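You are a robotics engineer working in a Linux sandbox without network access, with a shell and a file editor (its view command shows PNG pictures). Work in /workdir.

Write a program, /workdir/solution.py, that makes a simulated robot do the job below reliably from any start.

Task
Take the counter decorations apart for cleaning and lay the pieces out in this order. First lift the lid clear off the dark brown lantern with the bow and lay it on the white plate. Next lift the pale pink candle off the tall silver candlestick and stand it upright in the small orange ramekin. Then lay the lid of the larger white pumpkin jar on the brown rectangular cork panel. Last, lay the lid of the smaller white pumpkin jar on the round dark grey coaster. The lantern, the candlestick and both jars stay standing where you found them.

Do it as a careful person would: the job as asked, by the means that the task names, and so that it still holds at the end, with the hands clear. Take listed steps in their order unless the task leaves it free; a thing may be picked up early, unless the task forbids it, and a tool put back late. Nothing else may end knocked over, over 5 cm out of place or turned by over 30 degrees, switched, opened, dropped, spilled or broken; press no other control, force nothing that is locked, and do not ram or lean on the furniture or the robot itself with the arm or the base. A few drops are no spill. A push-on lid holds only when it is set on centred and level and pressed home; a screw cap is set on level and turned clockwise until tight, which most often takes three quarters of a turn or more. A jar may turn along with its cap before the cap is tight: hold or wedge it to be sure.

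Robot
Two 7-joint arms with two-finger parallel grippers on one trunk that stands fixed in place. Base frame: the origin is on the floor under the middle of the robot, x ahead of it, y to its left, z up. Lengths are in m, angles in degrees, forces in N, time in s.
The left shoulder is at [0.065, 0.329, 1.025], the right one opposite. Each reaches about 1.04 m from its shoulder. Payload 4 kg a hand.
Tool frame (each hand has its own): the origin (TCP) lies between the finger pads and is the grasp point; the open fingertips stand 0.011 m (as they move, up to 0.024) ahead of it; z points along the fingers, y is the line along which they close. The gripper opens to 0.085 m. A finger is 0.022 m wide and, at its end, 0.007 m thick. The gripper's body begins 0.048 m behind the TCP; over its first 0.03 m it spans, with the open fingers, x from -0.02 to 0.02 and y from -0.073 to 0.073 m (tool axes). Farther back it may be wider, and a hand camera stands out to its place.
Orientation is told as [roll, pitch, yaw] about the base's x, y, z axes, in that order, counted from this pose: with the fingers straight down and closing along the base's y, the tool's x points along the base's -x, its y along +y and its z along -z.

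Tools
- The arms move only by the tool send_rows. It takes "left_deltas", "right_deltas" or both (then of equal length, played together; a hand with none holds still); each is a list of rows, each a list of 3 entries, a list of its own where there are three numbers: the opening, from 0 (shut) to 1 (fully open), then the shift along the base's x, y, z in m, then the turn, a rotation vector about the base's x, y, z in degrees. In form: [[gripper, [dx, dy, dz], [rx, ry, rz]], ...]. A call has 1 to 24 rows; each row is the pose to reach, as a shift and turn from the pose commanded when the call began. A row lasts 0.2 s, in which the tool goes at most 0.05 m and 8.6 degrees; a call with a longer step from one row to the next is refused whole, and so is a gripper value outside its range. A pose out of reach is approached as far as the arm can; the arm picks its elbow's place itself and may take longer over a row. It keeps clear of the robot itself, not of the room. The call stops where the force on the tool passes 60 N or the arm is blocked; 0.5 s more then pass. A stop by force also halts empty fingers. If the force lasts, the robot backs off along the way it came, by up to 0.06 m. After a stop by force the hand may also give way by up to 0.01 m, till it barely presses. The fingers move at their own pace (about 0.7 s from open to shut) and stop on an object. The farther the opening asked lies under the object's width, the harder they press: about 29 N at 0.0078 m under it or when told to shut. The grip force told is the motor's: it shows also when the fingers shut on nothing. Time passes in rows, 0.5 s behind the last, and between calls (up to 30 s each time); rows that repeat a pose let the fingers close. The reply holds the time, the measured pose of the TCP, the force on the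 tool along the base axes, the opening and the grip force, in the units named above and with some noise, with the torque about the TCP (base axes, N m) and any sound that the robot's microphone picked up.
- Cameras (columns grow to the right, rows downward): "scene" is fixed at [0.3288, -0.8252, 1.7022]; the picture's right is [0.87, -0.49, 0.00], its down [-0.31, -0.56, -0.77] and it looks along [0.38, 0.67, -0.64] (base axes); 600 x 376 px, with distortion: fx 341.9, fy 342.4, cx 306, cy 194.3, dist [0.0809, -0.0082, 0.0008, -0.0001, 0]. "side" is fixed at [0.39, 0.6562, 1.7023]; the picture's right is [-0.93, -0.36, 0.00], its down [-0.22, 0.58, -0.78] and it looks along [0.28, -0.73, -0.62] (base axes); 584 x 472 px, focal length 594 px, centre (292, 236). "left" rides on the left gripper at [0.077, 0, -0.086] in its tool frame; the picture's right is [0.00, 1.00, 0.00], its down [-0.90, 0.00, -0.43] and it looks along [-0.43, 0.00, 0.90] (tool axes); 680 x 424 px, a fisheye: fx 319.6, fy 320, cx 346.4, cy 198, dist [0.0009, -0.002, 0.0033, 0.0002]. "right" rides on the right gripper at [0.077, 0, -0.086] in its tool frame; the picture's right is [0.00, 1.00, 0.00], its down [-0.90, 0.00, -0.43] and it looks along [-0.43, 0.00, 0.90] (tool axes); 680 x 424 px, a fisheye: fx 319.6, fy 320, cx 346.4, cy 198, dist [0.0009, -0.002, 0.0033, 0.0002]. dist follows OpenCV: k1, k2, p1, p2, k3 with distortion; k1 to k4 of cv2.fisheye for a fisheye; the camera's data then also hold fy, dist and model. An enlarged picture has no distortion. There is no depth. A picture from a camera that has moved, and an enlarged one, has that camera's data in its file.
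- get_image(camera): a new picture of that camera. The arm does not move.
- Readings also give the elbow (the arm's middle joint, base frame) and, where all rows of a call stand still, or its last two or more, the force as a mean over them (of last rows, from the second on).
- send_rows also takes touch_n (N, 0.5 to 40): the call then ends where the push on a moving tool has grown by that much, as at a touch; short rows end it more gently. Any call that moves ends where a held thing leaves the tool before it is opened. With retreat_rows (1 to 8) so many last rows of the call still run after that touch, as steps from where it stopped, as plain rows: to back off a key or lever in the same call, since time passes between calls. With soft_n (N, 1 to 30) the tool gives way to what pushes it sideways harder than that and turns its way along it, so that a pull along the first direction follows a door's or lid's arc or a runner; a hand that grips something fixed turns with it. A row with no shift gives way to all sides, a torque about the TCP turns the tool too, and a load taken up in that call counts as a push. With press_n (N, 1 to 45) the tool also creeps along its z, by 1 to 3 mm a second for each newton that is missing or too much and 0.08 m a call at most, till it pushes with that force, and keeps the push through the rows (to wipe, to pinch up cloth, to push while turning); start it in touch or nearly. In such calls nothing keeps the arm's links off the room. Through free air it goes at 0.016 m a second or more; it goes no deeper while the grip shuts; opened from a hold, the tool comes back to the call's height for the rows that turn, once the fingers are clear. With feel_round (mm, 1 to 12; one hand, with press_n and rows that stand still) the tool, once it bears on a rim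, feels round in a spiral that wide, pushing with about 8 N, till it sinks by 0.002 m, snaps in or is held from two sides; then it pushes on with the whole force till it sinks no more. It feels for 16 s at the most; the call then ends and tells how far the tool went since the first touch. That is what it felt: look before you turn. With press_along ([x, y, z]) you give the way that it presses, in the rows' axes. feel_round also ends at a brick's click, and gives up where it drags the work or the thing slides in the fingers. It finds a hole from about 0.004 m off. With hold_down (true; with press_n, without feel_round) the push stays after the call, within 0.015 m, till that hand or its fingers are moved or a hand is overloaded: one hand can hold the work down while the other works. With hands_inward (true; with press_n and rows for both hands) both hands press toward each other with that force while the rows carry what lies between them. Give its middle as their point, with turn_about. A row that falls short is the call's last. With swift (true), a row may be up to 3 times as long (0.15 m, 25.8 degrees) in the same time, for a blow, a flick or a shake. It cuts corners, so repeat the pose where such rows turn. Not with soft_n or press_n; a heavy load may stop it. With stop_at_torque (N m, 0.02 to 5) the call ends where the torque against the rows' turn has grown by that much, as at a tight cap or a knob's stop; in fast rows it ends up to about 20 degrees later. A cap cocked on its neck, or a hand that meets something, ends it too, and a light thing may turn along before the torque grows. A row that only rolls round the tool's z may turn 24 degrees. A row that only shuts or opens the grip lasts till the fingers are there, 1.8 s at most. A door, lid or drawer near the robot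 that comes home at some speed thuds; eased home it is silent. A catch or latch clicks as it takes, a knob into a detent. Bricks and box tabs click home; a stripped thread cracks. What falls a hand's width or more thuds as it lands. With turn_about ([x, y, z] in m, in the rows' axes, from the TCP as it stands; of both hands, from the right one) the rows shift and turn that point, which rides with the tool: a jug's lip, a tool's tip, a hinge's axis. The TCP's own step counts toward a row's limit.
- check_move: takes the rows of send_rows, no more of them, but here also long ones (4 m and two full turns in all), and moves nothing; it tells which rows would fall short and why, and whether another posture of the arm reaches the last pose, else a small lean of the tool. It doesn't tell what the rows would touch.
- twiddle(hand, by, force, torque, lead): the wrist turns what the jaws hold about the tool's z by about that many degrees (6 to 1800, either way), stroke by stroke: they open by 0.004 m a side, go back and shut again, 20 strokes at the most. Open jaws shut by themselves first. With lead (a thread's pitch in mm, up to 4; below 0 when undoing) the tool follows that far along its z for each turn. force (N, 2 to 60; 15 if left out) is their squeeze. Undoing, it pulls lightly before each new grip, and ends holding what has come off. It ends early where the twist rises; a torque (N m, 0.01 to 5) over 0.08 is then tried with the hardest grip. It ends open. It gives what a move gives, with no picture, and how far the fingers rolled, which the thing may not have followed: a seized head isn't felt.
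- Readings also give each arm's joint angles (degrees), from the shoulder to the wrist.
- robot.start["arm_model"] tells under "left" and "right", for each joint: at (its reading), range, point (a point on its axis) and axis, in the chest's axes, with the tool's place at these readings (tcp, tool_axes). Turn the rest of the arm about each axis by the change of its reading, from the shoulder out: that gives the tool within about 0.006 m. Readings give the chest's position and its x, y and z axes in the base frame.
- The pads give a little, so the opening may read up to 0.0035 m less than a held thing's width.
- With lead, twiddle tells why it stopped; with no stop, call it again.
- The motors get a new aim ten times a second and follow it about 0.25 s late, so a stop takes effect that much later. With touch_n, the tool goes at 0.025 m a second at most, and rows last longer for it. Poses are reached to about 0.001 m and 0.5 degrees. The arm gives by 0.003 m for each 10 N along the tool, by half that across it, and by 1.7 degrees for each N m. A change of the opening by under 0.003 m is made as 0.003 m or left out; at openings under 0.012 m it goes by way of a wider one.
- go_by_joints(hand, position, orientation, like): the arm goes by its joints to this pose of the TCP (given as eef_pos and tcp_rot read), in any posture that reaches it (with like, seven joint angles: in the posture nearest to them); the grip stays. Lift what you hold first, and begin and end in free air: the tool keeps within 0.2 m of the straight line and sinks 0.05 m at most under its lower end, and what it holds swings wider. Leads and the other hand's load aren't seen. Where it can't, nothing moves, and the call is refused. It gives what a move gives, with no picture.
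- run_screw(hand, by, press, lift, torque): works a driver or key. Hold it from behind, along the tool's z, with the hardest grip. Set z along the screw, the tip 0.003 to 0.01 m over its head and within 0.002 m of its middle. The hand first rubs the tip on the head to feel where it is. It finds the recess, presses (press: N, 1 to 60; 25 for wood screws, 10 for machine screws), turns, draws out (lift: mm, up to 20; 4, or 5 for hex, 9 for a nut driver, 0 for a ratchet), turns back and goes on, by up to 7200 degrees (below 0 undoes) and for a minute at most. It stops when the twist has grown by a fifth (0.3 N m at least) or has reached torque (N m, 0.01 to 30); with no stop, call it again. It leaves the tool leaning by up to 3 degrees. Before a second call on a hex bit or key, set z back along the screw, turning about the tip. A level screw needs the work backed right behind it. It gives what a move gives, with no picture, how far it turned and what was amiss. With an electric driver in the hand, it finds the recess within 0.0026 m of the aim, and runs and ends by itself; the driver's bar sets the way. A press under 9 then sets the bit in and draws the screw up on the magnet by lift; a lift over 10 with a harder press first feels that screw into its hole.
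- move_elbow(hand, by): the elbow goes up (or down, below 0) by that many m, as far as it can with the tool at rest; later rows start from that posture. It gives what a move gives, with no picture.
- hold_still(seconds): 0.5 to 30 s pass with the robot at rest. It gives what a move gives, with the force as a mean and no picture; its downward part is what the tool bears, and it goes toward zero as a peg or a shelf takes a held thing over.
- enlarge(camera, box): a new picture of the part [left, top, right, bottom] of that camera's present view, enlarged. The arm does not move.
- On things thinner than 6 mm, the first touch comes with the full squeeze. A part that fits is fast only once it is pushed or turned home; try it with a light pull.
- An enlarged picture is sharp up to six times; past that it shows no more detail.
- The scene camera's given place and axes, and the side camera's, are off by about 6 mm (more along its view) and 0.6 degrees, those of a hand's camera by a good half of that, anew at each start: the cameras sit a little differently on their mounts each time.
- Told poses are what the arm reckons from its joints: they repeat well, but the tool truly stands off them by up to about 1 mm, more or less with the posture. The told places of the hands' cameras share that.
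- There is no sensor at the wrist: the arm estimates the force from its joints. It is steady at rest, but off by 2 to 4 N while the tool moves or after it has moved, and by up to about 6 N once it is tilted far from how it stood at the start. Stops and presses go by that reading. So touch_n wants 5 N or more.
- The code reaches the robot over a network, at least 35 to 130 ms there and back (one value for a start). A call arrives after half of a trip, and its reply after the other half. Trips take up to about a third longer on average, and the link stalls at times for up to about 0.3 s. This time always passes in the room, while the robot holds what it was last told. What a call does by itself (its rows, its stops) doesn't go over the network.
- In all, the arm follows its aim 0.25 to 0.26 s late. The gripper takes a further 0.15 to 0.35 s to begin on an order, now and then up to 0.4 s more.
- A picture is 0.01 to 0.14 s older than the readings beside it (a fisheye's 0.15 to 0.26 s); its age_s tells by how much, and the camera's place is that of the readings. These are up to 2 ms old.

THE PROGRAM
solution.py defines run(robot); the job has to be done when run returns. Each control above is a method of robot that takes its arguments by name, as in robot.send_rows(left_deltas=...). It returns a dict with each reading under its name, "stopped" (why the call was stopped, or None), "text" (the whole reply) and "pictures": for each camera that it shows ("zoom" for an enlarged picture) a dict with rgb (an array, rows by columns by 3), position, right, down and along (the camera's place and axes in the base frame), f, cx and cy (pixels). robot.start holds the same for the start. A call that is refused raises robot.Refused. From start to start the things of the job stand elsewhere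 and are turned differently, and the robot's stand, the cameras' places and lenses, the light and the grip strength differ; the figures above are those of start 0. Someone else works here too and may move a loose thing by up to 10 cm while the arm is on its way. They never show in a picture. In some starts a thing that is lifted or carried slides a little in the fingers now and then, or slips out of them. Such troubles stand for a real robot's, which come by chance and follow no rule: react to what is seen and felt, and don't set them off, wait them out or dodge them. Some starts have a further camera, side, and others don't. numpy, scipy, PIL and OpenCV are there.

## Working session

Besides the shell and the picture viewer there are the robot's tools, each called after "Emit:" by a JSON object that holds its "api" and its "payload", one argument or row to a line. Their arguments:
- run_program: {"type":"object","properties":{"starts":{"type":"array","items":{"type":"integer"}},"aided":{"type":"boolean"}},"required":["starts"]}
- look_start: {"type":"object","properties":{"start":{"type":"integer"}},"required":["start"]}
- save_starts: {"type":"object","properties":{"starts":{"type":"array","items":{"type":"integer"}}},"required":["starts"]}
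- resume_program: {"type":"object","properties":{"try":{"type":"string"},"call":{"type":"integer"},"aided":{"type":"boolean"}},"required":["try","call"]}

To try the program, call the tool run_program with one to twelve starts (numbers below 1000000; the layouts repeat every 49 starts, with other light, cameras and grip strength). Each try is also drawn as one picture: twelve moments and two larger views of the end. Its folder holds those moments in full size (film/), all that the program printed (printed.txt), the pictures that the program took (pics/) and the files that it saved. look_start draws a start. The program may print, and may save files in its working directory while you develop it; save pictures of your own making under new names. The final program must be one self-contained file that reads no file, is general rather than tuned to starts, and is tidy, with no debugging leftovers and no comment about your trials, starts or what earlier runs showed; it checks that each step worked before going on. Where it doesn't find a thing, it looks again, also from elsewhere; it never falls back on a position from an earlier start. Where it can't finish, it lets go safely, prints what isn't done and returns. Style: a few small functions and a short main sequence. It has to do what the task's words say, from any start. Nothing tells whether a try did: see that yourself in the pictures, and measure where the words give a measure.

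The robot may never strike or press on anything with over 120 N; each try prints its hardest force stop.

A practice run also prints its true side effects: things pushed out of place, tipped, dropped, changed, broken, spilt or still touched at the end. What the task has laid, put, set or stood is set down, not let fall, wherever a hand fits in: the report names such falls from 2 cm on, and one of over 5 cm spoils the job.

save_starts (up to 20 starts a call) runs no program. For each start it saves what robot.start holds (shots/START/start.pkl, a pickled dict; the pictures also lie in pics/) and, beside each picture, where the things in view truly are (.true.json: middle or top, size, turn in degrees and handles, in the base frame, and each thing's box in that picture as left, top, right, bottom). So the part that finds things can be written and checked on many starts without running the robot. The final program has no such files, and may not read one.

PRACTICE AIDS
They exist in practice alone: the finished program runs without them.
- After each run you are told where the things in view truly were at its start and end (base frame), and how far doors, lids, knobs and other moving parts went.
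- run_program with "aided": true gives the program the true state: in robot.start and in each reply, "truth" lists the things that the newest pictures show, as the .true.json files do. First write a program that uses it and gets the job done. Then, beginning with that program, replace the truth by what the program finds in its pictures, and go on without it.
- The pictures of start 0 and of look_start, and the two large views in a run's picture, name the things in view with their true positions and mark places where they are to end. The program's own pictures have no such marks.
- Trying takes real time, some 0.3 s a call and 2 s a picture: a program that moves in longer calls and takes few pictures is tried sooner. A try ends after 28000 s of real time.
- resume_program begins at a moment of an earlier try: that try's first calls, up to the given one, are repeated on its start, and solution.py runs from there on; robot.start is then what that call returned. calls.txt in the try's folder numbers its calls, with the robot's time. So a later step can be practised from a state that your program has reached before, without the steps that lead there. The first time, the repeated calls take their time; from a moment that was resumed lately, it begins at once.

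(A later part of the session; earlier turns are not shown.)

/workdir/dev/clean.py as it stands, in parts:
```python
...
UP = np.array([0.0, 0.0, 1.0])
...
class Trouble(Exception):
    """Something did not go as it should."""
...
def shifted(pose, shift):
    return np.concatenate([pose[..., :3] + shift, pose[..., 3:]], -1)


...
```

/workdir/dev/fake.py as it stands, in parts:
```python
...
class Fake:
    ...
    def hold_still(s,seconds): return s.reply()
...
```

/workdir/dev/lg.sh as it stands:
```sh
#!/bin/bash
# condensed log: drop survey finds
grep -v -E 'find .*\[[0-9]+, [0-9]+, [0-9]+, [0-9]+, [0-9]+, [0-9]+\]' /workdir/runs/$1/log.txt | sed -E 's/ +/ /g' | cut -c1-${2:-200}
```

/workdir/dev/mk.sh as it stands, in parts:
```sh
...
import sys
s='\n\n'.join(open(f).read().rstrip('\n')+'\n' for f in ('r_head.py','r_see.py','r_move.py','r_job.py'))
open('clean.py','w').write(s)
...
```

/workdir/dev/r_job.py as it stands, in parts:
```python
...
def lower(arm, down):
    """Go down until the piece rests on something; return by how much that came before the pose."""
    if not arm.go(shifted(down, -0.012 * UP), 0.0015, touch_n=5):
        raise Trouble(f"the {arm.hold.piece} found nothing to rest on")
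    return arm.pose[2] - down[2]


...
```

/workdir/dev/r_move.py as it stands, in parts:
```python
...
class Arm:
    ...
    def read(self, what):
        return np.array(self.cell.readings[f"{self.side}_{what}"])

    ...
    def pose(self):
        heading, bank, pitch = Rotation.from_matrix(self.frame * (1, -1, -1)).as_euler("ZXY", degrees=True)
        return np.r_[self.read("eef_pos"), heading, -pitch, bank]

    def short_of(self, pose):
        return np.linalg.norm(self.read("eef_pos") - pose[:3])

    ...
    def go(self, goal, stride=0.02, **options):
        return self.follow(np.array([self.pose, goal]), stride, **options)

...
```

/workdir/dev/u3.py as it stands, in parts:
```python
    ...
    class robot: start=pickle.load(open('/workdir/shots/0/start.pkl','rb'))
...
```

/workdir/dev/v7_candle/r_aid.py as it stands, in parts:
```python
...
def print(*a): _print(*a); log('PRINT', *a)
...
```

Emit:
{"api": "run_program", "payload": {
  "starts": [114,115,116,117,118,119,120,121,122,123,124,125],
  "aided": true
}}

```text
start 114: the program ran to its end; ended at 359 s after 142 calls; force stops 0; side effects: none; picture: runs/055_start114/film.png
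truly, at the start (base frame, m): lantern lid middle [0.62, 0.15, 1.154], turned -90.0 degrees; side plate middle [0.6, -0.07, 0.925], turned -90.0 degrees; mauve cone candle middle [0.62, 0.32, 1.265], turned -90.0 degrees; orange ramekin middle [0.91, 0.045, 0.938], turned 103.0 degrees; large pumpkin jar lid middle [0.88, -0.18, 1.131], turned -90.0 degrees; blistered cork panel middle [0.62, -0.26, 0.922], turned 0.0 degrees; small pumpkin jar lid middle [0.85, -0.395, 1.111], turned -90.0 degrees; slate coaster middle [0.573, -0.481, 0.918], turned -161.0 degrees; silver candlestick middle [0.62, 0.32, 1.065], turned -90.0 degrees; brown candle lantern middle [0.612, 0.15, 1.057], turned -90.0 degrees; home catalogue middle [0.618, 0.593, 0.991], turned -96.0 degrees; home catalogue middle [0.619, 0.574, 0.952], turned -86.0 degrees; home catalogue middle [0.63, 0.583, 0.979], turned -90.0 degrees; home catalogue middle [0.632, 0.576, 0.967], turned -89.0 degrees; home catalogue middle [0.624, 0.581, 0.937], turned -86.0 degrees; home catalogue middle [0.62, 0.586, 0.923], turned -95.0 degrees
truly, at the end (base frame, m): lantern lid middle [0.602, -0.071, 0.952], turned -89.0 degrees; side plate middle [0.6, -0.07, 0.925], turned -90.0 degrees; mauve cone candle middle [0.912, 0.045, 0.969], turned -111.0 degrees; orange ramekin middle [0.91, 0.045, 0.938], turned 103.0 degrees; large pumpkin jar lid middle [0.626, -0.258, 0.961], turned -115.0 degrees; blistered cork panel middle [0.62, -0.26, 0.922], turned 0.0 degrees; small pumpkin jar lid middle [0.576, -0.482, 0.953], turned -149.0 degrees; slate coaster middle [0.573, -0.481, 0.918], turned -161.0 degrees; silver candlestick middle [0.62, 0.32, 1.065], turned -90.0 degrees
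truly, parts that move: sewing basket lid turns from 0 (shut) to 100 (open) degrees: -0 at the start, -0 to -0 on the way, -0 at the end; baking cabinet top drawer slides from 0 (shut) to 420 (open) mm: 0 at the start, 0 to 0 on the way, 0 at the end; china cupboard right door turns from 0 (shut) to 100 (open) degrees: 0 at the start, 0 to 0 on the way, 0 at the end

start 115: the program ran to its end; ended at 364 s after 142 calls; force stops 0; side effects: none; picture: runs/055_start115/film.png
truly, at the start (base frame, m): lantern lid middle [0.62, 0.2, 1.154], turned -90.0 degrees; side plate middle [0.562, -0.016, 0.925], turned 87.0 degrees; mauve cone candle middle [0.62, 0.37, 1.265], turned -90.0 degrees; orange ramekin middle [0.785, 0.203, 0.938], turned -148.0 degrees; large pumpkin jar lid middle [0.88, -0.13, 1.131], turned -90.0 degrees; blistered cork panel middle [0.62, -0.21, 0.922], turned 0.0 degrees; small pumpkin jar lid middle [0.85, -0.345, 1.111], turned -90.0 degrees; slate coaster middle [0.567, -0.352, 0.918], turned -56.0 degrees; silver candlestick middle [0.62, 0.37, 1.065], turned -90.0 degrees; brown candle lantern middle [0.612, 0.2, 1.057], turned -90.0 degrees; sewing basket lid middle [0.629, -0.64, 1.094], turned to -0.0 degrees (shut 0.0, open 100.0); home catalogue middle [0.618, 0.643, 0.991], turned -96.0 degrees; home catalogue middle [0.619, 0.624, 0.952], turned -86.0 degrees; home catalogue middle [0.63, 0.633, 0.979], turned -90.0 degrees; home catalogue middle [0.632, 0.626, 0.967], turned -89.0 degrees; wicker sewing basket middle [0.63, -0.64, 0.997], turned -90.0 degrees
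truly, at the end (base frame, m): lantern lid middle [0.561, -0.016, 0.952], turned -89.0 degrees; side plate middle [0.562, -0.016, 0.925], turned 87.0 degrees; mauve cone candle middle [0.788, 0.205, 0.969], turned -60.0 degrees; orange ramekin middle [0.785, 0.203, 0.938], turned -148.0 degrees; large pumpkin jar lid middle [0.626, -0.208, 0.961], turned -112.0 degrees; blistered cork panel middle [0.62, -0.21, 0.922], turned 0.0 degrees; small pumpkin jar lid middle [0.567, -0.348, 0.953], turned -46.0 degrees; slate coaster middle [0.567, -0.352, 0.918], turned -56.0 degrees; silver candlestick middle [0.62, 0.37, 1.065], turned -90.0 degrees; brown candle lantern middle [0.612, 0.2, 1.057], turned -90.0 degrees
truly, parts that move: sewing basket lid turns from 0 (shut) to 100 (open) degrees: -0 at the start, -0 to -0 on the way, -0 at the end; baking cabinet top drawer slides from 0 (shut) to 420 (open) mm: 0 at the start, 0 to 0 on the way, 0 at the end; china cupboard right door turns from 0 (shut) to 100 (open) degrees: 0 at the start, 0 to 0 on the way, 0 at the end

start 116: the program ran to its end; ended at 436 s after 179 calls; force stops 0; side effects: none; picture: runs/055_start116/film.png
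truly, at the start (base frame, m): lantern lid middle [0.62, 0.2, 1.154], turned -90.0 degrees; side plate middle [0.6, -0.02, 0.925], turned -90.0 degrees; mauve cone candle middle [0.62, 0.37, 1.265], turned -90.0 degrees; orange ramekin middle [0.811, 0.173, 0.938], turned 90.0 degrees; large pumpkin jar lid middle [0.88, -0.13, 1.131], turned -90.0 degrees; blistered cork panel middle [0.578, -0.213, 0.922], turned 3.0 degrees; small pumpkin jar lid middle [0.85, -0.345, 1.111], turned -90.0 degrees; slate coaster middle [0.522, -0.388, 0.918], turned -13.0 degrees; silver candlestick middle [0.62, 0.37, 1.065], turned -90.0 degrees; brown candle lantern middle [0.612, 0.2, 1.057], turned -90.0 degrees; sewing basket lid middle [0.629, -0.64, 1.094], turned to -0.0 degrees (shut 0.0, open 100.0); home catalogue middle [0.618, 0.643, 0.991], turned -96.0 degrees; home catalogue middle [0.619, 0.624, 0.952], turned -86.0 degrees; home catalogue middle [0.63, 0.633, 0.979], turned -90.0 degrees; home catalogue middle [0.632, 0.626, 0.967], turned -89.0 degrees; wicker sewing basket middle [0.63, -0.64, 0.997], turned -90.0 degrees
truly, at the end (base frame, m): lantern lid middle [0.599, -0.017, 0.952], turned -89.0 degrees; side plate middle [0.6, -0.02, 0.925], turned -90.0 degrees; mauve cone candle middle [0.815, 0.171, 0.969], turned -76.0 degrees; orange ramekin middle [0.811, 0.173, 0.938], turned 90.0 degrees; large pumpkin jar lid middle [0.585, -0.213, 0.961], turned -116.0 degrees; blistered cork panel middle [0.578, -0.213, 0.922], turned 3.0 degrees; small pumpkin jar lid middle [0.52, -0.378, 0.953], turned -46.0 degrees; slate coaster middle [0.522, -0.388, 0.918], turned -13.0 degrees; silver candlestick middle [0.62, 0.37, 1.065], turned -90.0 degrees
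truly, parts that move: sewing basket lid turns from 0 (shut) to 100 (open) degrees: -0 at the start, -0 to -0 on the way, -0 at the end; baking cabinet top drawer slides from 0 (shut) to 420 (open) mm: 0 at the start, 0 to 0 on the way, 0 at the end; china cupboard right door turns from 0 (shut) to 100 (open) degrees: 0 at the start, 0 to 0 on the way, 0 at the end
Trouble: the lantern lid does not sit well in the fingers.

start 117: the program ran to its end; ended at 356 s after 140 calls; force stops 0; side effects: none; picture: runs/055_start117/film.png
truly, at the start (base frame, m): lantern lid middle [0.62, 0.15, 1.154], turned -90.0 degrees; side plate middle [0.558, -0.083, 0.925], turned -2.0 degrees; mauve cone candle middle [0.62, 0.32, 1.265], turned -90.0 degrees; orange ramekin middle [0.811, 0.136, 0.938], turned 52.0 degrees; large pumpkin jar lid middle [0.88, -0.18, 1.131], turned -90.0 degrees; blistered cork panel middle [0.62, -0.26, 0.922], turned 0.0 degrees; small pumpkin jar lid middle [0.85, -0.395, 1.111], turned -90.0 degrees; slate coaster middle [0.543, -0.436, 0.918], turned 81.0 degrees; silver candlestick middle [0.62, 0.32, 1.065], turned -90.0 degrees; brown candle lantern middle [0.612, 0.15, 1.057], turned -90.0 degrees; home catalogue middle [0.618, 0.593, 0.991], turned -96.0 degrees; home catalogue middle [0.619, 0.574, 0.952], turned -86.0 degrees; home catalogue middle [0.63, 0.583, 0.979], turned -90.0 degrees; home catalogue middle [0.632, 0.576, 0.967], turned -89.0 degrees; home catalogue middle [0.624, 0.581, 0.937], turned -86.0 degrees; home catalogue middle [0.62, 0.586, 0.923], turned -95.0 degrees
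truly, at the end (base frame, m): lantern lid middle [0.56, -0.083, 0.952], turned -89.0 degrees; side plate middle [0.558, -0.083, 0.925], turned -2.0 degrees; mauve cone candle middle [0.811, 0.134, 0.969], turned -63.0 degrees; orange ramekin middle [0.811, 0.136, 0.938], turned 52.0 degrees; large pumpkin jar lid middle [0.624, -0.26, 0.961], turned -110.0 degrees; blistered cork panel middle [0.62, -0.26, 0.922], turned 0.0 degrees; small pumpkin jar lid middle [0.547, -0.436, 0.953], turned -148.0 degrees; slate coaster middle [0.543, -0.436, 0.918], turned 81.0 degrees; silver candlestick middle [0.62, 0.32, 1.065], turned -90.0 degrees
truly, parts that move: sewing basket lid turns from 0 (shut) to 100 (open) degrees: -0 at the start, -0 to -0 on the way, -0 at the end; baking cabinet top drawer slides from 0 (shut) to 420 (open) mm: 0 at the start, 0 to 0 on the way, 0 at the end; china cupboard right door turns from 0 (shut) to 100 (open) degrees: 0 at the start, 0 to 0 on the way, 0 at the end

start 118: the program ran to its end; ended at 361 s after 140 calls; force stops 0; side effects: none; picture: runs/055_start118/film.png
truly, at the start (base frame, m): lantern lid middle [0.62, 0.2, 1.154], turned -90.0 degrees; side plate middle [0.595, -0.009, 0.925], turned 91.0 degrees; mauve cone candle middle [0.62, 0.37, 1.265], turned -90.0 degrees; orange ramekin middle [0.816, 0.101, 0.938], turned 97.0 degrees; large pumpkin jar lid middle [0.88, -0.13, 1.131], turned -90.0 degrees; blistered cork panel middle [0.536, -0.302, 0.922], turned 82.0 degrees; small pumpkin jar lid middle [0.85, -0.345, 1.111], turned -90.0 degrees; slate coaster middle [0.679, -0.337, 0.918], turned 83.0 degrees; silver candlestick middle [0.62, 0.37, 1.065], turned -90.0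 degrees; brown candle lantern middle [0.612, 0.2, 1.057], turned -90.0 degrees; sewing basket lid middle [0.629, -0.64, 1.094], turned to -0.0 degrees (shut 0.0, open 100.0); home catalogue middle [0.618, 0.643, 0.991], turned -96.0 degrees; home catalogue middle [0.619, 0.624, 0.952], turned -86.0 degrees; home catalogue middle [0.63, 0.633, 0.979], turned -90.0 degrees; home catalogue middle [0.632, 0.626, 0.967], turned -89.0 degrees; wicker sewing basket middle [0.63, -0.64, 0.997], turned -90.0 degrees
truly, at the end (base frame, m): lantern lid middle [0.595, -0.01, 0.952], turned -89.0 degrees; side plate middle [0.595, -0.009, 0.925], turned 91.0 degrees; mauve cone candle middle [0.817, 0.103, 0.969], turned -108.0 degrees; orange ramekin middle [0.816, 0.101, 0.938], turned 97.0 degrees; large pumpkin jar lid middle [0.543, -0.298, 0.961], turned -137.0 degrees; blistered cork panel middle [0.536, -0.302, 0.922], turned 82.0 degrees; small pumpkin jar lid middle [0.678, -0.329, 0.953], turned -49.0 degrees; slate coaster middle [0.679, -0.337, 0.918], turned 83.0 degrees; silver candlestick middle [0.62, 0.37, 1.065], turned -90.0 degrees
truly, parts that move: sewing basket lid turns from 0 (shut) to 100 (open) degrees: -0 at the start, -0 to -0 on the way, -0 at the end; baking cabinet top drawer slides from 0 (shut) to 420 (open) mm: 0 at the start, 0 to 0 on the way, 0 at the end; china cupboard right door turns from 0 (shut) to 100 (open) degrees: 0 at the start, 0 to 0 on the way, 0 at the end

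start 119: the program ran to its end; ended at 371 s after 140 calls; force stops 0; side effects: none; picture: runs/055_start119/film.png
truly, at the start (base frame, m): lantern lid middle [0.62, 0.2, 1.154], turned -90.0 degrees; side plate middle [0.6, -0.02, 0.925], turned -90.0 degrees; mauve cone candle middle [0.62, 0.37, 1.265], turned -90.0 degrees; orange ramekin middle [0.947, 0.054, 0.938], turned 110.0 degrees; large pumpkin jar lid middle [0.88, -0.13, 1.131], turned -90.0 degrees; blistered cork panel middle [0.62, -0.21, 0.922], turned 0.0 degrees; small pumpkin jar lid middle [0.85, -0.345, 1.111], turned -90.0 degrees; slate coaster middle [0.569, -0.337, 0.918], turned 7.0 degrees; silver candlestick middle [0.62, 0.37, 1.065], turned -90.0 degrees; brown candle lantern middle [0.612, 0.2, 1.057], turned -90.0 degrees; sewing basket lid middle [0.629, -0.64, 1.094], turned to -0.0 degrees (shut 0.0, open 100.0); home catalogue middle [0.618, 0.643, 0.991], turned -96.0 degrees; home catalogue middle [0.619, 0.624, 0.952], turned -86.0 degrees; home catalogue middle [0.63, 0.633, 0.979], turned -90.0 degrees; home catalogue middle [0.632, 0.626, 0.967], turned -89.0 degrees; wicker sewing basket middle [0.63, -0.64, 0.997], turned -90.0 degrees
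truly, at the end (base frame, m): lantern lid middle [0.6, -0.02, 0.952], turned -89.0 degrees; side plate middle [0.6, -0.02, 0.925], turned -90.0 degrees; mauve cone candle middle [0.949, 0.059, 0.969], turned -131.0 degrees; orange ramekin middle [0.947, 0.054, 0.938], turned 110.0 degrees; large pumpkin jar lid middle [0.626, -0.206, 0.961], turned -114.0 degrees; blistered cork panel middle [0.62, -0.21, 0.922], turned 0.0 degrees; small pumpkin jar lid middle [0.564, -0.327, 0.953], turned -46.0 degrees; slate coaster middle [0.569, -0.337, 0.918], turned 7.0 degrees; silver candlestick middle [0.62, 0.37, 1.065], turned -90.0 degrees
truly, parts that move: sewing basket lid turns from 0 (shut) to 100 (open) degrees: -0 at the start, -0 to -0 on the way, -0 at the end; baking cabinet top drawer slides from 0 (shut) to 420 (open) mm: 0 at the start, 0 to 0 on the way, 0 at the end; china cupboard right door turns from 0 (shut) to 100 (open) degrees: 0 at the start, 0 to 0 on the way, 0 at the end

start 120: the program ran to its end; ended at 368 s after 141 calls; force stops 0; side effects: none; picture: runs/055_start120/film.png
truly, at the start (base frame, m): lantern lid middle [0.62, 0.15, 1.154], turned -90.0 degrees; side plate middle [0.557, -0.056, 0.925], turned -86.0 degrees; mauve cone candle middle [0.62, 0.32, 1.265], turned -90.0 degrees; orange ramekin middle [0.958, 0.0, 0.938], turned -175.0 degrees; large pumpkin jar lid middle [0.88, -0.18, 1.131], turned -90.0 degrees; blistered cork panel middle [0.62, -0.26, 0.922], turned 0.0 degrees; small pumpkin jar lid middle [0.85, -0.395, 1.111], turned -90.0 degrees; slate coaster middle [0.679, -0.394, 0.918], turned -92.0 degrees; silver candlestick middle [0.62, 0.32, 1.065], turned -90.0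 degrees; brown candle lantern middle [0.612, 0.15, 1.057], turned -90.0 degrees; home catalogue middle [0.618, 0.593, 0.991], turned -96.0 degrees; home catalogue middle [0.619, 0.574, 0.952], turned -86.0 degrees; home catalogue middle [0.63, 0.583, 0.979], turned -90.0 degrees; home catalogue middle [0.632, 0.576, 0.967], turned -89.0 degrees; home catalogue middle [0.624, 0.581, 0.937], turned -86.0 degrees; home catalogue middle [0.62, 0.586, 0.923], turned -95.0 degrees
truly, at the end (base frame, m): lantern lid middle [0.559, -0.055, 0.952], turned -89.0 degrees; side plate middle [0.557, -0.056, 0.925], turned -86.0 degrees; mauve cone candle middle [0.961, 0.004, 0.969], turned -124.0 degrees; orange ramekin middle [0.958, 0.0, 0.938], turned -176.0 degrees; large pumpkin jar lid middle [0.629, -0.263, 0.961], turned -113.0 degrees; blistered cork panel middle [0.62, -0.26, 0.922], turned 0.0 degrees; small pumpkin jar lid middle [0.681, -0.393, 0.953], turned -71.0 degrees; slate coaster middle [0.679, -0.393, 0.918], turned -92.0 degrees; silver candlestick middle [0.62, 0.32, 1.065], turned -90.0 degrees
truly, parts that move: sewing basket lid turns from 0 (shut) to 100 (open) degrees: -0 at the start, -0 to -0 on the way, -0 at the end; baking cabinet top drawer slides from 0 (shut) to 420 (open) mm: 0 at the start, 0 to 0 on the way, 0 at the end; china cupboard right door turns from 0 (shut) to 100 (open) degrees: 0 at the start, 0 to 0 on the way, 0 at the end

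start 121: the program ran to its end; ended at 367 s after 142 calls; force stops 0; side effects: none; picture: runs/055_start121/film.png
truly, at the start (base frame, m): lantern lid middle [0.62, 0.15, 1.154], turned -90.0 degrees; side plate middle [0.6, -0.07, 0.925], turned -90.0 degrees; mauve cone candle middle [0.62, 0.32, 1.265], turned -90.0 degrees; orange ramekin middle [0.796, 0.133, 0.938], turned -39.0 degrees; large pumpkin jar lid middle [0.88, -0.18, 1.131], turned -90.0 degrees; blistered cork panel middle [0.571, -0.304, 0.922], turned -150.0 degrees; small pumpkin jar lid middle [0.85, -0.395, 1.111], turned -90.0 degrees; slate coaster middle [0.632, -0.48, 0.918], turned -89.0 degrees; silver candlestick middle [0.62, 0.32, 1.065], turned -90.0 degrees; brown candle lantern middle [0.612, 0.15, 1.057], turned -90.0 degrees; home catalogue middle [0.618, 0.593, 0.991], turned -96.0 degrees; home catalogue middle [0.619, 0.574, 0.952], turned -86.0 degrees; home catalogue middle [0.63, 0.583, 0.979], turned -90.0 degrees; home catalogue middle [0.632, 0.576, 0.967], turned -89.0 degrees; home catalogue middle [0.624, 0.581, 0.937], turned -86.0 degrees; home catalogue middle [0.62, 0.586, 0.923], turned -95.0 degrees
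truly, at the end (base frame, m): lantern lid middle [0.598, -0.07, 0.952], turned -88.0 degrees; side plate middle [0.6, -0.07, 0.925], turned -90.0 degrees; mauve cone candle middle [0.797, 0.133, 0.969], turned -55.0 degrees; orange ramekin middle [0.796, 0.133, 0.938], turned -39.0 degrees; large pumpkin jar lid middle [0.577, -0.301, 0.961], turned -128.0 degrees; blistered cork panel middle [0.571, -0.304, 0.922], turned -150.0 degrees; small pumpkin jar lid middle [0.634, -0.474, 0.953], turned -90.0 degrees; slate coaster middle [0.632, -0.479, 0.918], turned -89.0 degrees; silver candlestick middle [0.62, 0.32, 1.065], turned -90.0 degrees
truly, parts that move: sewing basket lid turns from 0 (shut) to 100 (open) degrees: -0 at the start, -0 to -0 on the way, -0 at the end; baking cabinet top drawer slides from 0 (shut) to 420 (open) mm: 0 at the start, 0 to 0 on the way, 0 at the end; china cupboard right door turns from 0 (shut) to 100 (open) degrees: 0 at the start, 0 to 0 on the way, 0 at the end

start 122: the program ran to its end; ended at 370 s after 137 calls; force stops 0; side effects: none; picture: runs/055_start122/film.png
truly, at the start (base frame, m): lantern lid middle [0.62, 0.2, 1.154], turned -90.0 degrees; side plate middle [0.6, -0.02, 0.925], turned -90.0 degrees; mauve cone candle middle [0.62, 0.37, 1.265], turned -90.0 degrees; orange ramekin middle [0.792, 0.061, 0.938], turned 108.0 degrees; large pumpkin jar lid middle [0.88, -0.13, 1.131], turned -90.0 degrees; blistered cork panel middle [0.567, -0.212, 0.922], turned -176.0 degrees; small pumpkin jar lid middle [0.85, -0.345, 1.111], turned -90.0 degrees; slate coaster middle [0.547, -0.417, 0.918], turned 30.0 degrees; silver candlestick middle [0.62, 0.37, 1.065], turned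 -90.0 degrees; brown candle lantern middle [0.612, 0.2, 1.057], turned -90.0 degrees; sewing basket lid middle [0.629, -0.64, 1.094], turned to -0.0 degrees (shut 0.0, open 100.0); home catalogue middle [0.618, 0.643, 0.991], turned -96.0 degrees; home catalogue middle [0.619, 0.624, 0.952], turned -86.0 degrees; home catalogue middle [0.63, 0.633, 0.979], turned -90.0 degrees; home catalogue middle [0.632, 0.626, 0.967], turned -89.0 degrees; wicker sewing basket middle [0.63, -0.64, 0.997], turned -90.0 degrees
truly, at the end (base frame, m): lantern lid middle [0.599, -0.021, 0.952], turned -89.0 degrees; side plate middle [0.6, -0.02, 0.925], turned -90.0 degrees; mauve cone candle middle [0.794, 0.06, 0.969], turned -125.0 degrees; orange ramekin middle [0.792, 0.061, 0.938], turned 108.0 degrees; large pumpkin jar lid middle [0.568, -0.212, 0.961], turned -117.0 degrees; blistered cork panel middle [0.567, -0.212, 0.922], turned -177.0 degrees; small pumpkin jar lid middle [0.549, -0.413, 0.953], turned -58.0 degrees; slate coaster middle [0.547, -0.417, 0.918], turned 30.0 degrees; silver candlestick middle [0.62, 0.37, 1.065], turned -90.0 degrees
truly, parts that move: sewing basket lid turns from 0 (shut) to 100 (open) degrees: -0 at the start, -0 to -0 on the way, -0 at the end; baking cabinet top drawer slides from 0 (shut) to 420 (open) mm: 0 at the start, 0 to 0 on the way, 0 at the end; china cupboard right door turns from 0 (shut) to 100 (open) degrees: 0 at the start, 0 to 0 on the way, 0 at the end

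start 123: the program ran to its end; ended at 404 s after 171 calls; force stops 0; side effects: none; picture: runs/055_start123/film.png
truly, at the start (base frame, m): lantern lid middle [0.62, 0.2, 1.154], turned -90.0 degrees; side plate middle [0.552, -0.02, 0.925], turned -176.0 degrees; mauve cone candle middle [0.62, 0.37, 1.265], turned -90.0 degrees; orange ramekin middle [0.826, 0.069, 0.938], turned 119.0 degrees; large pumpkin jar lid middle [0.88, -0.13, 1.131], turned -90.0 degrees; blistered cork panel middle [0.62, -0.21, 0.922], turned 0.0 degrees; small pumpkin jar lid middle [0.85, -0.345, 1.111], turned -90.0 degrees; slate coaster middle [0.549, -0.378, 0.918], turned -177.0 degrees; silver candlestick middle [0.62, 0.37, 1.065], turned -90.0 degrees; brown candle lantern middle [0.612, 0.2, 1.057], turned -90.0 degrees; sewing basket lid middle [0.629, -0.64, 1.094], turned to -0.0 degrees (shut 0.0, open 100.0); home catalogue middle [0.618, 0.643, 0.991], turned -96.0 degrees; home catalogue middle [0.619, 0.624, 0.952], turned -86.0 degrees; home catalogue middle [0.63, 0.633, 0.979], turned -90.0 degrees; home catalogue middle [0.632, 0.626, 0.967], turned -89.0 degrees; wicker sewing basket middle [0.63, -0.64, 0.997], turned -90.0 degrees
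truly, at the end (base frame, m): lantern lid middle [0.552, -0.021, 0.952], turned -89.0 degrees; side plate middle [0.552, -0.02, 0.925], turned -176.0 degrees; mauve cone candle middle [0.823, 0.068, 0.969], turned -122.0 degrees; orange ramekin middle [0.826, 0.069, 0.938], turned 119.0 degrees; large pumpkin jar lid middle [0.622, -0.21, 0.961], turned -110.0 degrees; blistered cork panel middle [0.62, -0.21, 0.922], turned 0.0 degrees; small pumpkin jar lid middle [0.548, -0.375, 0.953], turned -47.0 degrees; slate coaster middle [0.549, -0.378, 0.918], turned -177.0 degrees; silver candlestick middle [0.62, 0.37, 1.065], turned -90.0 degrees
truly, parts that move: sewing basket lid turns from 0 (shut) to 100 (open) degrees: -0 at the start, -0 to -0 on the way, -0 at the end; baking cabinet top drawer slides from 0 (shut) to 420 (open) mm: 0 at the start, 0 to 0 on the way, 0 at the end; china cupboard right door turns from 0 (shut) to 100 (open) degrees: 0 at the start, 0 to 0 on the way, 0 at the end
Trouble: the left arm fell short: stopped in row 6 (left hand): the held thing left the tool; the commanded pose is now the measured one.

start 124: the program ran to its end; ended at 375 s after 140 calls; force stops 0; side effects: none; picture: runs/055_start124/film.png
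truly, at the start (base frame, m): lantern lid middle [0.62, 0.2, 1.154], turned -90.0 degrees; side plate middle [0.6, -0.02, 0.925], turned -90.0 degrees; mauve cone candle middle [0.62, 0.37, 1.265], turned -90.0 degrees; orange ramekin middle [0.816, 0.2, 0.938], turned -79.0 degrees; large pumpkin jar lid middle [0.88, -0.13, 1.131], turned -90.0 degrees; blistered cork panel middle [0.62, -0.21, 0.922], turned 0.0 degrees; small pumpkin jar lid middle [0.85, -0.345, 1.111], turned -90.0 degrees; slate coaster middle [0.621, -0.342, 0.918], turned 16.0 degrees; silver candlestick middle [0.62, 0.37, 1.065], turned -90.0 degrees; brown candle lantern middle [0.612, 0.2, 1.057], turned -90.0 degrees; sewing basket lid middle [0.629, -0.64, 1.094], turned to -0.0 degrees (shut 0.0, open 100.0); home catalogue middle [0.618, 0.643, 0.991], turned -96.0 degrees; home catalogue middle [0.619, 0.624, 0.952], turned -86.0 degrees; home catalogue middle [0.63, 0.633, 0.979], turned -90.0 degrees; home catalogue middle [0.632, 0.626, 0.967], turned -89.0 degrees; wicker sewing basket middle [0.63, -0.64, 0.997], turned -90.0 degrees
truly, at the end (base frame, m): lantern lid middle [0.6, -0.019, 0.952], turned -89.0 degrees; side plate middle [0.6, -0.02, 0.925], turned -90.0 degrees; mauve cone candle middle [0.818, 0.196, 0.969], turned -71.0 degrees; orange ramekin middle [0.816, 0.2, 0.938], turned -79.0 degrees; large pumpkin jar lid middle [0.623, -0.211, 0.961], turned -111.0 degrees; blistered cork panel middle [0.62, -0.21, 0.922], turned 0.0 degrees; small pumpkin jar lid middle [0.618, -0.341, 0.953], turned -56.0 degrees; slate coaster middle [0.621, -0.342, 0.918], turned 16.0 degrees; silver candlestick middle [0.62, 0.37, 1.065], turned -90.0 degrees
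truly, parts that move: sewing basket lid turns from 0 (shut) to 100 (open) degrees: -0 at the start, -0 to -0 on the way, -0 at the end; baking cabinet top drawer slides from 0 (shut) to 420 (open) mm: 0 at the start, 0 to 0 on the way, 0 at the end; china cupboard right door turns from 0 (shut) to 100 (open) degrees: 0 at the start, 0 to 0 on the way, 0 at the end

start 125: the program ran to its end; ended at 815 s after 316 calls; force stops 0; side effects: none; picture: runs/055_start125/film.png
truly, at the start (base frame, m): lantern lid middle [0.62, 0.2, 1.154], turned -90.0 degrees; side plate middle [0.593, -0.013, 0.925], turned 13.0 degrees; mauve cone candle middle [0.62, 0.37, 1.265], turned -90.0 degrees; orange ramekin middle [0.814, 0.076, 0.938], turned -124.0 degrees; large pumpkin jar lid middle [0.88, -0.13, 1.131], turned -90.0 degrees; blistered cork panel middle [0.62, -0.21, 0.922], turned 0.0 degrees; small pumpkin jar lid middle [0.85, -0.345, 1.111], turned -90.0 degrees; slate coaster middle [0.622, -0.415, 0.918], turned 131.0 degrees; silver candlestick middle [0.62, 0.37, 1.065], turned -90.0 degrees; brown candle lantern middle [0.612, 0.2, 1.057], turned -90.0 degrees; sewing basket lid middle [0.629, -0.64, 1.094], turned to -0.0 degrees (shut 0.0, open 100.0); home catalogue middle [0.618, 0.643, 0.991], turned -96.0 degrees; home catalogue middle [0.619, 0.624, 0.952], turned -86.0 degrees; home catalogue middle [0.63, 0.633, 0.979], turned -90.0 degrees; home catalogue middle [0.632, 0.626, 0.967], turned -89.0 degrees; wicker sewing basket middle [0.63, -0.64, 0.997], turned -90.0 degrees
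truly, at the end (base frame, m): lantern lid middle [0.595, -0.014, 0.952], turned -89.0 degrees; side plate middle [0.593, -0.013, 0.925], turned 13.0 degrees; mauve cone candle middle [0.817, 0.076, 0.969], turned -121.0 degrees; orange ramekin middle [0.814, 0.076, 0.938], turned -124.0 degrees; large pumpkin jar lid middle [0.623, -0.212, 0.961], turned 86.0 degrees; blistered cork panel middle [0.62, -0.21, 0.922], turned 0.0 degrees; small pumpkin jar lid middle [0.626, -0.412, 0.953], turned -127.0 degrees; slate coaster middle [0.622, -0.415, 0.918], turned 131.0 degrees; silver candlestick middle [0.62, 0.37, 1.065], turned -90.0 degrees
truly, parts that move: sewing basket lid turns from 0 (shut) to 100 (open) degrees: -0 at the start, -0 to -0 on the way, -0 at the end; baking cabinet top drawer slides from 0 (shut) to 420 (open) mm: 0 at the start, 0 to 0 on the way, 0 at the end; china cupboard right door turns from 0 (shut) to 100 (open) degrees: 0 at the start, 0 to 0 on the way, 0 at the end
Trouble: the candle met something above the ramekin.
Trouble: the right arm fell short: stopped in row 6 (right hand): the held thing left the tool; the commanded pose is now the measured one.
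Trouble: the right arm fell short: out of reach.
```

```bash
cd /workdir/dev && mkdir -p v8 && cp r_*.py clean.py v8/; ./lg.sh 055_start125 175 | sed -n '/choose right \[.candle/,$p' | grep -E 'HOLD|PRINT|find|confirm|MOVED|touch|lie|ELBOW|choose right \[' | head -48; echo; ./lg.sh 055_start125 175 | grep -B6 -A4 'out of reach'; echo; for r in 116 123; do ./lg.sh 055_start$r 170 | grep -E 'HOLD|PRINT|find|confirm|MOVED|touch|lie' | head -10; echo; done
```

```text
 52 47 choose right ['candle'] [40.449 76.961] gap 0.045
 55 47 confirm candle 10 ok q 0.45 err [ 0.2 -0.5 0. ]
 58 47 HOLD candle [-0.0179 0.0005 0.0013] tilt 1.0 w 0.0248 0.0248 tcp [ 0.6218 0.3711 1.3327 40.5792 76.9012 0.1813]
 58 48 choose right ['ramekin'] [11.732 -2.002 0.001 -0. ] gap 0.011
 64 52 touch True dz 49.4 w 0.0248
 64 52 PRINT Trouble: the candle met something above the ramekin.
 70 56 touch True dz 0.6 w 0.0248
 97 71 choose right ['candle'] [40.609 76.547] gap 0.044
100 72 confirm candle 18 ok q 0.49 err [-0.3 -1.1 0. ]
103 73 choose right ['ramekin'] [12.106 -1.803 0. 0. ] gap 0.011
111 76 touch True dz 0.4 w 0.0248
120 83 confirm candle 20 ok q 0.53 err [4. 1.3 0. ]
125 85 choose right ['large lid'] [-1.936 78. ] gap 0.019
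128 86 confirm large lid 21 ok q 0.31 err [-0.9 0.2 0. ]
130 86 MOVED send_rows large lid [ 0.88 -0.13 1.1 -90. 0. 1.131] -> [ 0.88 -0.126 1.1 -90. 5. 1.136] L [ 0.2996 0.3298 1.2998 0.0136 59.8 -0.0503] R [ 0.8696 -0.1271 1.1569 -1
131 86 HOLD large lid [-0.0183 -0.0005 0.0143] tilt 8.0 w 0.0221 0.0224 tcp [ 0.8699 -0.1308 1.1969 -1.9881 77.7436 -1.0426]
132 87 choose right ['cork panel'] [-28.02 -0.502 0. -0. ] gap 0.022
133 88 HOLD large lid [-0.2276 0.0248 0.0701] tilt 124.0 w 0.0 0.0224 tcp [ 0.7137 -0.1703 1.1936 -7.9148 79.6013 0.1625]
133 88 PRINT Trouble: the right arm fell short: stopped in row 6 (right hand): the held thing left the tool; the commanded pose is now the measured one.
134 88 HOLD large lid [-0.2294 0.0222 0.067 ] tilt 124.0 w 0.0 0.0224 tcp [ 0.7137 -0.1703 1.1938 -7.9148 79.6013 0.1625]
172 142 lie [ 0.7554 -0.1781 0.9742 -14.1658 124.146 221.8846]
172 142 find large lid [30, 31] reach 0.04 ok q 0.35 err [ 20.4 16.9 107.2]
175 146 choose right ['large lid', 'cork panel'] [-0.865 0.547 34.798 -0.121 0.177] gap 0.039
179 146 HOLD large lid [-0.0006 0.0213 0.0708] tilt 123.0 w 0.0195 0.0195 tcp [ 0.6949 -0.1792 1.0518 -48.3935 34.3417 33.3904]
180 147 choose right ['cork panel'] [53.058 20. 0.002 -0.01 ] gap 0.023
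182 150 HOLD large lid [-0.0004 0.0184 0.072 ] tilt 23.0 w 0.0189 0.0195 tcp [ 0.5823 -0.2719 1.0262 142.2713 0.8813 -70.0978]
184 150 touch True dz 1.9 w 0.0189
185 150 MOVED send_rows large lid [ 0.627 -0.213 0.921 88. 21. 0.983] -> [ 0.624 -0.216 0.923 87. 17. 0.979] L [ 0.2998 0.3303 1.2993 0.1132 60.2 -0.0497] R [ 0.582 -0.2715 0.
186 150 MOVED send_rows large lid [ 0.624 -0.216 0.923 87. 17. 0.979] -> [ 0.61 -0.234 0.93 87. 0. 0.961] L [ 0.2998 0.3303 1.2993 0.1132 60.2 -0.0497] R [ 0.5512 -0.3125 1.00
222 180 PRINT Trouble: the right arm fell short: out of reach.
257 211 choose right ['large lid'] [-0.29 30. ] gap 0.044
260 211 confirm large lid 48 ok q 0.52 err [-1.3 -0.4 -1.5]
262 211 MOVED send_rows large lid [ 0.61 -0.234 0.93 87. 0. 0.961] -> [ 0.611 -0.235 0.926 87. 6. 0.964] L [ 0.2999 0.33 1.3002 -0.3595 59.9003 -0.1505] R [ 0.6043 -0.2344 0.9
263 211 HOLD large lid [-0.011 0.0001 0.0323] tilt 7.0 w 0.0221 0.0221 tcp [ 0.6035 -0.2342 1.0405 -0.2018 29.8014 0.5207]
264 212 choose right ['cork panel'] [0. 0. 0. 0.] gap 0.022
271 215 touch True dz 1.6 w 0.0221
280 217 confirm large lid 50 ok q 0.51 err [-1.2 -1. 0. ]
285 218 choose right ['small lid'] [-0.254 78. ] gap 0.028
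288 220 confirm small lid 51 ok q 0.32 err [-0.4 -1.5 0. ]
291 220 HOLD small lid [-0.0186 -0.0005 0.0144] tilt 8.0 w 0.0221 0.0221 tcp [ 0.8408 -0.349 1.1762 -0.7055 77.8318 -0.8868]
292 221 choose right ['coaster'] [-41.457 -0.44 0. 0. ] gap 0.014
299 224 touch True dz 1.3 w 0.0216
308 228 confirm small lid 53 ok q 0.48 err [-0.9 0.8 0. ]

188 152 travel right [ 0.3 -0.33 1.3 0. 60. 0. ] gap 0.021
213 170 choose right () [-23.825 55.819 0.28 ] gap 0.102
213 170 travel right [ 0.486 -0.15 1.062 -23.825 48.181 0. ] gap 0.102
216 170 choose right () [59.279 55.464 0.28 ] gap 0.084
216 172 travel right [ 0.544 -0.334 1.061 59.279 48.536 0. ] gap 0.080
219 180 travel right [ 0.3 -0.33 1.3 0. 60. 0. ] gap 0.055
222 180 PRINT Trouble: the right arm fell short: out of reach.
222 182 travel right [ 0.3 -0.33 1.3 0. 60. 0. ] gap 0.173
224 182 travel left [ 0.3 0.33 1.3 0. 60. 0. ] gap 0.173
248 200 choose right () [-23.277 55.729 0.28 ] gap 0.103
248 200 travel right [ 0.486 -0.152 1.062 -23.277 48.271 0. ] gap 0.103

 28 37 confirm lantern lid 7 ok q 0.61 err [ 0.2 -1. 0. ]
 31 37 HOLD lantern lid [-0.0139 -0.0004 0.043 ] tilt 0.0 w 0.0387 0.0425 tcp [ 0.6393 0.1997 1.239 -0.8 23.9 0. ]
 31 37 PRINT Trouble: the lantern lid does not sit well in the fingers.
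 36 37 HOLD lantern lid [-0.0167 -0.0019 0.0549] tilt 0.0 w 0.0253 0.0425 tcp [ 0.6291 0.1985 1.211 -0.7211 23.8003 -0.2745]
 36 37 touch True dz 19.5 w 0.0253
 66 52 confirm lantern lid 14 ok q 0.63 err [ 1.1 -0.8 0. ]
 69 52 HOLD lantern lid [-0.0155 -0.0011 0.0361] tilt 0.0 w 0.0425 0.0425 tcp [ 0.6559 0.1989 1.2393 -0.6 24.8 0. ]
 76 56 touch True dz 2.8 w 0.0425
 85 60 confirm lantern lid 16 ok q 0.68 err [-0.8 2.8 -1. ]
 93 62 confirm candle 17 ok q 0.45 err [-1.6 0.1 0. ]

 28 40 confirm lantern lid 7 ok q 0.60 err [1.2 0.3 0. ]
 31 40 HOLD lantern lid [-0.0308 0.0009 0.0555] tilt 0.0 w 0.0325 0.0429 tcp [ 0.6307 0.2006 1.2172 -0.819 23.9001 0.1829]
 31 40 PRINT Trouble: the left arm fell short: stopped in row 6 (left hand): the held thing left the tool; the commanded pose is now the measured one.
 62 56 confirm lantern lid 14 ok q 0.64 err [1. 0.9 0. ]
 65 56 HOLD lantern lid [-0.0152 0.0007 0.0358] tilt 0.0 w 0.0429 0.0429 tcp [ 0.6455 0.2005 1.2379 -0.6789 23.8003 0.2745]
 72 60 touch True dz 2.3 w 0.0429
 81 63 confirm lantern lid 16 ok q 0.75 err [ 1.8 0.6 -2. ]
 89 64 confirm candle 17 ok q 0.45 err [3.4 0.6 0. ]
 92 64 HOLD candle [-0.0169 -0.0015 -0.0008] tilt 0.0 w 0.0247 0.0247 tcp [ 0.6253 0.3727 1.3323 40.2252 77.7022 -0.2343]
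100 68 touch True dz 0.6 w 0.0247
```

```bash
cd /workdir/runs; sed -n '58,66p;216,226p' 055_start125/calls.txt | tr '\n' ';'; echo; cd ../dev; ./lg.sh 055_start125 175 | sed -n '/choose right \[.ramekin/,/PRINT/p' | head -9; cat /workdir/runs/0{4,5}*/log.txt | grep -o 'touch True dz [-0-9.]*' | awk '{print int($4/3)*3}' | sort -n | uniq -c | tr '\n' ';'
cat > /workdir/solution.py <<'P'
def run(robot):
    keep = lambda r: print([l for l in r["text"].split("\n") if l.startswith(("right", "stop", "heard"))])
    keep(robot.start)
    keep(robot.hold_still(seconds=1))
P
```

```text
58 148.3 s send_rows;59 154.4 s send_rows;60 161.6 s send_rows;61 162.6 s hold_still;62 162.7 s get_image;63 163.6 s send_rows;64 166.6 s send_rows;65 173.5 s send_rows;66 174.4 s go_by_joints;216 572.8 s get_image;217 577.8 s send_rows;218 578.9 s hold_still;219 579.0 s get_image;220 592.0 s send_rows;221 593.1 s send_rows;222 594.7 s hold_still;223 599.8 s send_rows;224 609.8 s go_by_joints;225 610.7 s send_rows;226 611.9 s go_by_joints;
 58 48 choose right ['ramekin'] [11.732 -2.002 0.001 -0. ] gap 0.011
 58 49 travel right [ 0.819 0.077 1.052 11.732 74.959 0. ] minx 0.62 maxz 1.33 gap 0.031
 58 49 carry 35/35 30/33 26/31 21/29 16/27 12/25 9/22 5/19 3/16 1/12 0/7
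 59 50 choose left () [-74.243 40.313 0.444] gap 0.019
 59 52 travel left [ 0.733 0.36 1.125 -74.243 63.687 0. ] gap 0.019
 62 52 watch ramekin [11] share 1.92 err [ 1.4 -0.4 0. ]
 64 52 stopped stopped in row 12 (right hand): the force on the tool changed by as much as was 
 64 52 touch True dz 49.4 w 0.0248
 64 52 PRINT Trouble: the candle met something above the ramekin.
      2 -6;    148 0;     40 3;     26 6;      8 9;      4 12;      3 15;      4 18;      2 21;      1 24;      1 30;      1 42;      1 48;
```

Emit:
{"api": "resume_program", "payload": {
  "try": "055_start125",
  "call": 64,
  "aided": true
}}

```text
start 125: the program ran to its end; ended at 168 s after 1 calls; force stops 0; side effects: stick candle is still touched; picture: runs/056_start125/film.png
truly, at the start (base frame, m): lantern lid middle [0.62, 0.2, 1.154], turned -90.0 degrees; side plate middle [0.593, -0.013, 0.925], turned 13.0 degrees; mauve cone candle middle [0.62, 0.37, 1.265], turned -90.0 degrees; orange ramekin middle [0.814, 0.076, 0.938], turned -124.0 degrees; large pumpkin jar lid middle [0.88, -0.13, 1.131], turned -90.0 degrees; blistered cork panel middle [0.62, -0.21, 0.922], turned 0.0 degrees; small pumpkin jar lid middle [0.85, -0.345, 1.111], turned -90.0 degrees; slate coaster middle [0.622, -0.415, 0.918], turned 131.0 degrees; silver candlestick middle [0.62, 0.37, 1.065], turned -90.0 degrees; brown candle lantern middle [0.612, 0.2, 1.057], turned -90.0 degrees; sewing basket lid middle [0.629, -0.64, 1.094], turned to -0.0 degrees (shut 0.0, open 100.0); home catalogue middle [0.618, 0.643, 0.991], turned -96.0 degrees; home catalogue middle [0.619, 0.624, 0.952], turned -86.0 degrees; home catalogue middle [0.63, 0.633, 0.979], turned -90.0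 degrees; home catalogue middle [0.632, 0.626, 0.967], turned -89.0 degrees; wicker sewing basket middle [0.63, -0.64, 0.997], turned -90.0 degrees
truly, at the end (base frame, m): lantern lid middle [0.595, -0.014, 0.952], turned -89.0 degrees; side plate middle [0.593, -0.013, 0.925], turned 13.0 degrees; mauve cone candle middle [0.818, 0.076, 1.019], turned -119.0 degrees; orange ramekin middle [0.814, 0.076, 0.938], turned -124.0 degrees; large pumpkin jar lid middle [0.88, -0.13, 1.131], turned -90.0 degrees; blistered cork panel middle [0.62, -0.21, 0.922], turned 0.0 degrees; small pumpkin jar lid middle [0.85, -0.345, 1.111], turned -90.0 degrees; slate coaster middle [0.622, -0.415, 0.918], turned 131.0 degrees; potpourri jar middle [0.81, 0.405, 1.0], turned -90.0 degrees; silver candlestick middle [0.62, 0.37, 1.065], turned -90.0 degrees; ribbed green jar middle [0.97, 0.23, 1.027], turned -90.0 degrees; large pumpkin jar middle [0.88, -0.13, 1.007], turned -90.0 degrees; brown candle lantern middle [0.612, 0.2, 1.057], turned -90.0 degrees; lantern candle middle [0.62, 0.2, 0.991], turned -100.0 degrees; home catalogue middle [0.632, 0.626, 0.967], turned -89.0 degrees; home catalogue middle [0.63, 0.633, 0.979], turned -90.0 degrees
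truly, parts that move: sewing basket lid turns from 0 (shut) to 100 (open) degrees: -0 at the start, -0 to -0 on the way, -0 at the end; baking cabinet top drawer slides from 0 (shut) to 420 (open) mm: 0 at the start, 0 to 0 on the way, 0 at the end; china cupboard right door turns from 0 (shut) to 100 (open) degrees: 0 at the start, 0 to 0 on the way, 0 at the end
['right_eef_pos: [0.8215, 0.0769, 1.0353]', 'right_tcp_rot: [1.2, 74.9, -167.1]', 'right_wrist_force: [1.0, 0.1, 4.0]', 'right_wrist_torque: [-0.21, 0.61, -0.09]', 'right_width: 0.0248', 'right_finger_force: 43.2', 'right_joint angles: [20.2, 55.2, -33.2, 73.2, 129.9, 44.3, -116.7]', 'right_elbow: [0.3849, -0.218, 1.268]', "right joints allow a turn about the tool's z of: [120.0, -360.0]", "stopped in row 12 (right hand): the force on the tool changed by as much as was asked; the commanded pose now lies on the row's line, as far along as the tool got"]
['right_eef_pos: [0.8216, 0.0767, 1.0363]', 'right_tcp_rot: [1.1, 75.0, -167.2]', 'right_wrist_force: [1.4, -0.5, 3.4]', 'right_mean force: [1.41, -0.4, 3.31]', 'right_wrist_torque: [-0.15, 0.51, -0.07]', 'right_width: 0.0248', 'right_finger_force: 42.7', 'right_joint angles: [20.2, 55.1, -33.2, 73.2, 129.9, 44.3, -116.7]', 'right_elbow: [0.384, -0.218, 1.2679]']
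```

Emit:
{"api": "resume_program", "payload": {
  "try": "055_start125",
  "call": 221,
  "aided": true
}}

```text
start 125: the program ran to its end; ended at 598 s after 1 calls; force stops 0; side effects: pumpkin jar lid on the floor; pumpkin jar lid was dropped, not set down; picture: runs/057_start125/film.png
truly, at the start (base frame, m): lantern lid middle [0.62, 0.2, 1.154], turned -90.0 degrees; side plate middle [0.593, -0.013, 0.925], turned 13.0 degrees; mauve cone candle middle [0.62, 0.37, 1.265], turned -90.0 degrees; orange ramekin middle [0.814, 0.076, 0.938], turned -124.0 degrees; large pumpkin jar lid middle [0.88, -0.13, 1.131], turned -90.0 degrees; blistered cork panel middle [0.62, -0.21, 0.922], turned 0.0 degrees; small pumpkin jar lid middle [0.85, -0.345, 1.111], turned -90.0 degrees; slate coaster middle [0.622, -0.415, 0.918], turned 131.0 degrees; silver candlestick middle [0.62, 0.37, 1.065], turned -90.0 degrees; brown candle lantern middle [0.612, 0.2, 1.057], turned -90.0 degrees; sewing basket lid middle [0.629, -0.64, 1.094], turned to -0.0 degrees (shut 0.0, open 100.0); home catalogue middle [0.618, 0.643, 0.991], turned -96.0 degrees; home catalogue middle [0.619, 0.624, 0.952], turned -86.0 degrees; home catalogue middle [0.63, 0.633, 0.979], turned -90.0 degrees; home catalogue middle [0.632, 0.626, 0.967], turned -89.0 degrees; wicker sewing basket middle [0.63, -0.64, 0.997], turned -90.0 degrees
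truly, at the end (base frame, m): lantern lid middle [0.595, -0.014, 0.952], turned -89.0 degrees; side plate middle [0.593, -0.013, 0.925], turned 13.0 degrees; mauve cone candle middle [0.817, 0.076, 0.969], turned -121.0 degrees; orange ramekin middle [0.814, 0.076, 0.938], turned -124.0 degrees; large pumpkin jar lid middle [0.428, -0.281, 0.047], turned -105.0 degrees; blistered cork panel middle [0.62, -0.21, 0.922], turned 0.0 degrees; small pumpkin jar lid middle [0.85, -0.345, 1.111], turned -90.0 degrees; slate coaster middle [0.622, -0.415, 0.918], turned 131.0 degrees; silver candlestick middle [0.62, 0.37, 1.065], turned -90.0 degrees
truly, parts that move: sewing basket lid turns from 0 (shut) to 100 (open) degrees: -0 at the start, -0 to -0 on the way, -0 at the end; china cupboard right door turns from 0 (shut) to 100 (open) degrees: 0 at the start, 0 to 0 on the way, 0 at the end; baking cabinet top drawer slides from 0 (shut) to 420 (open) mm: 0 at the start, 0 to 0 on the way, 0 at the end
['right_eef_pos: [0.1012, -0.4407, 1.0063]', 'right_tcp_rot: [-1.8, 53.3, -142.3]', 'right_wrist_force: [-0.5, -1.1, -0.5]', 'right_wrist_torque: [0.22, -0.07, -0.07]', 'right_width: 0.0851', 'right_finger_force: 0.1', 'right_joint angles: [-145.5, 99.9, -141.7, 124.5, 23.1, 97.1, 32.4]', 'right_elbow: [-0.2921, -0.551, 0.956]', "right hand out of reach, approached as far as the arm can: row 3 (row 3: the arm would meet the robot's body; short by 0.006 m and 0.0 degrees)", "right joints allow a turn about the tool's z of: [0.0, -110.0]"]
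['right_eef_pos: [0.1014, -0.4408, 1.0061]', 'right_tcp_rot: [-2.0, 53.4, -142.3]', 'right_wrist_force: [-0.4, -1.4, -0.7]', 'right_mean force: [-0.39, -1.34, -0.76]', 'right_wrist_torque: [0.25, -0.08, -0.04]', 'right_width: 0.0851', 'right_finger_force: 0.1', 'right_joint angles: [-145.4, 100.1, -141.6, 124.4, 23.1, 97.1, 32.4]', 'right_elbow: [-0.2911, -0.5518, 0.955]']
```

```bash
cd /workdir/dev && python3 - <<'P'
def sub(f,a,b):
    s=open(f).read(); assert s.count(a)==1,(f,a,s.count(a)); open(f,'w').write(s.replace(a,b))
sub('r_job.py','''    if not arm.go(shifted(down, -0.012 * UP), 0.0015, touch_n=5):
        raise Trouble(f"the {arm.hold.piece} found nothing to rest on")
    return arm.pose[2] - down[2]
''','''    for _ in range(2):  # an early touch may be a mere drift of the force reading, so it is tried twice
        if not arm.go(shifted(down, -0.012 * UP), 0.0015, touch_n=5):
            raise Trouble(f"the {arm.hold.piece} found nothing to rest on")
        if arm.short_of(down) < 0.01:
            break
    return arm.pose[2] - down[2]
''')
P
./mk.sh r_aid.py; grep -l -E 'sit well|left the tool|touch True dz (1[2-9]|[2-9][0-9])' /workdir/runs/0{43,46,48,50,52,55}_*/log.txt | sed -E 's/.*start([0-9]+).*/\1/' | sort -nu | tr '\n' ' '
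```

```text
35 64 68 69 71 76 77 78 82 84 103 108 110 111 116 123 125 
```

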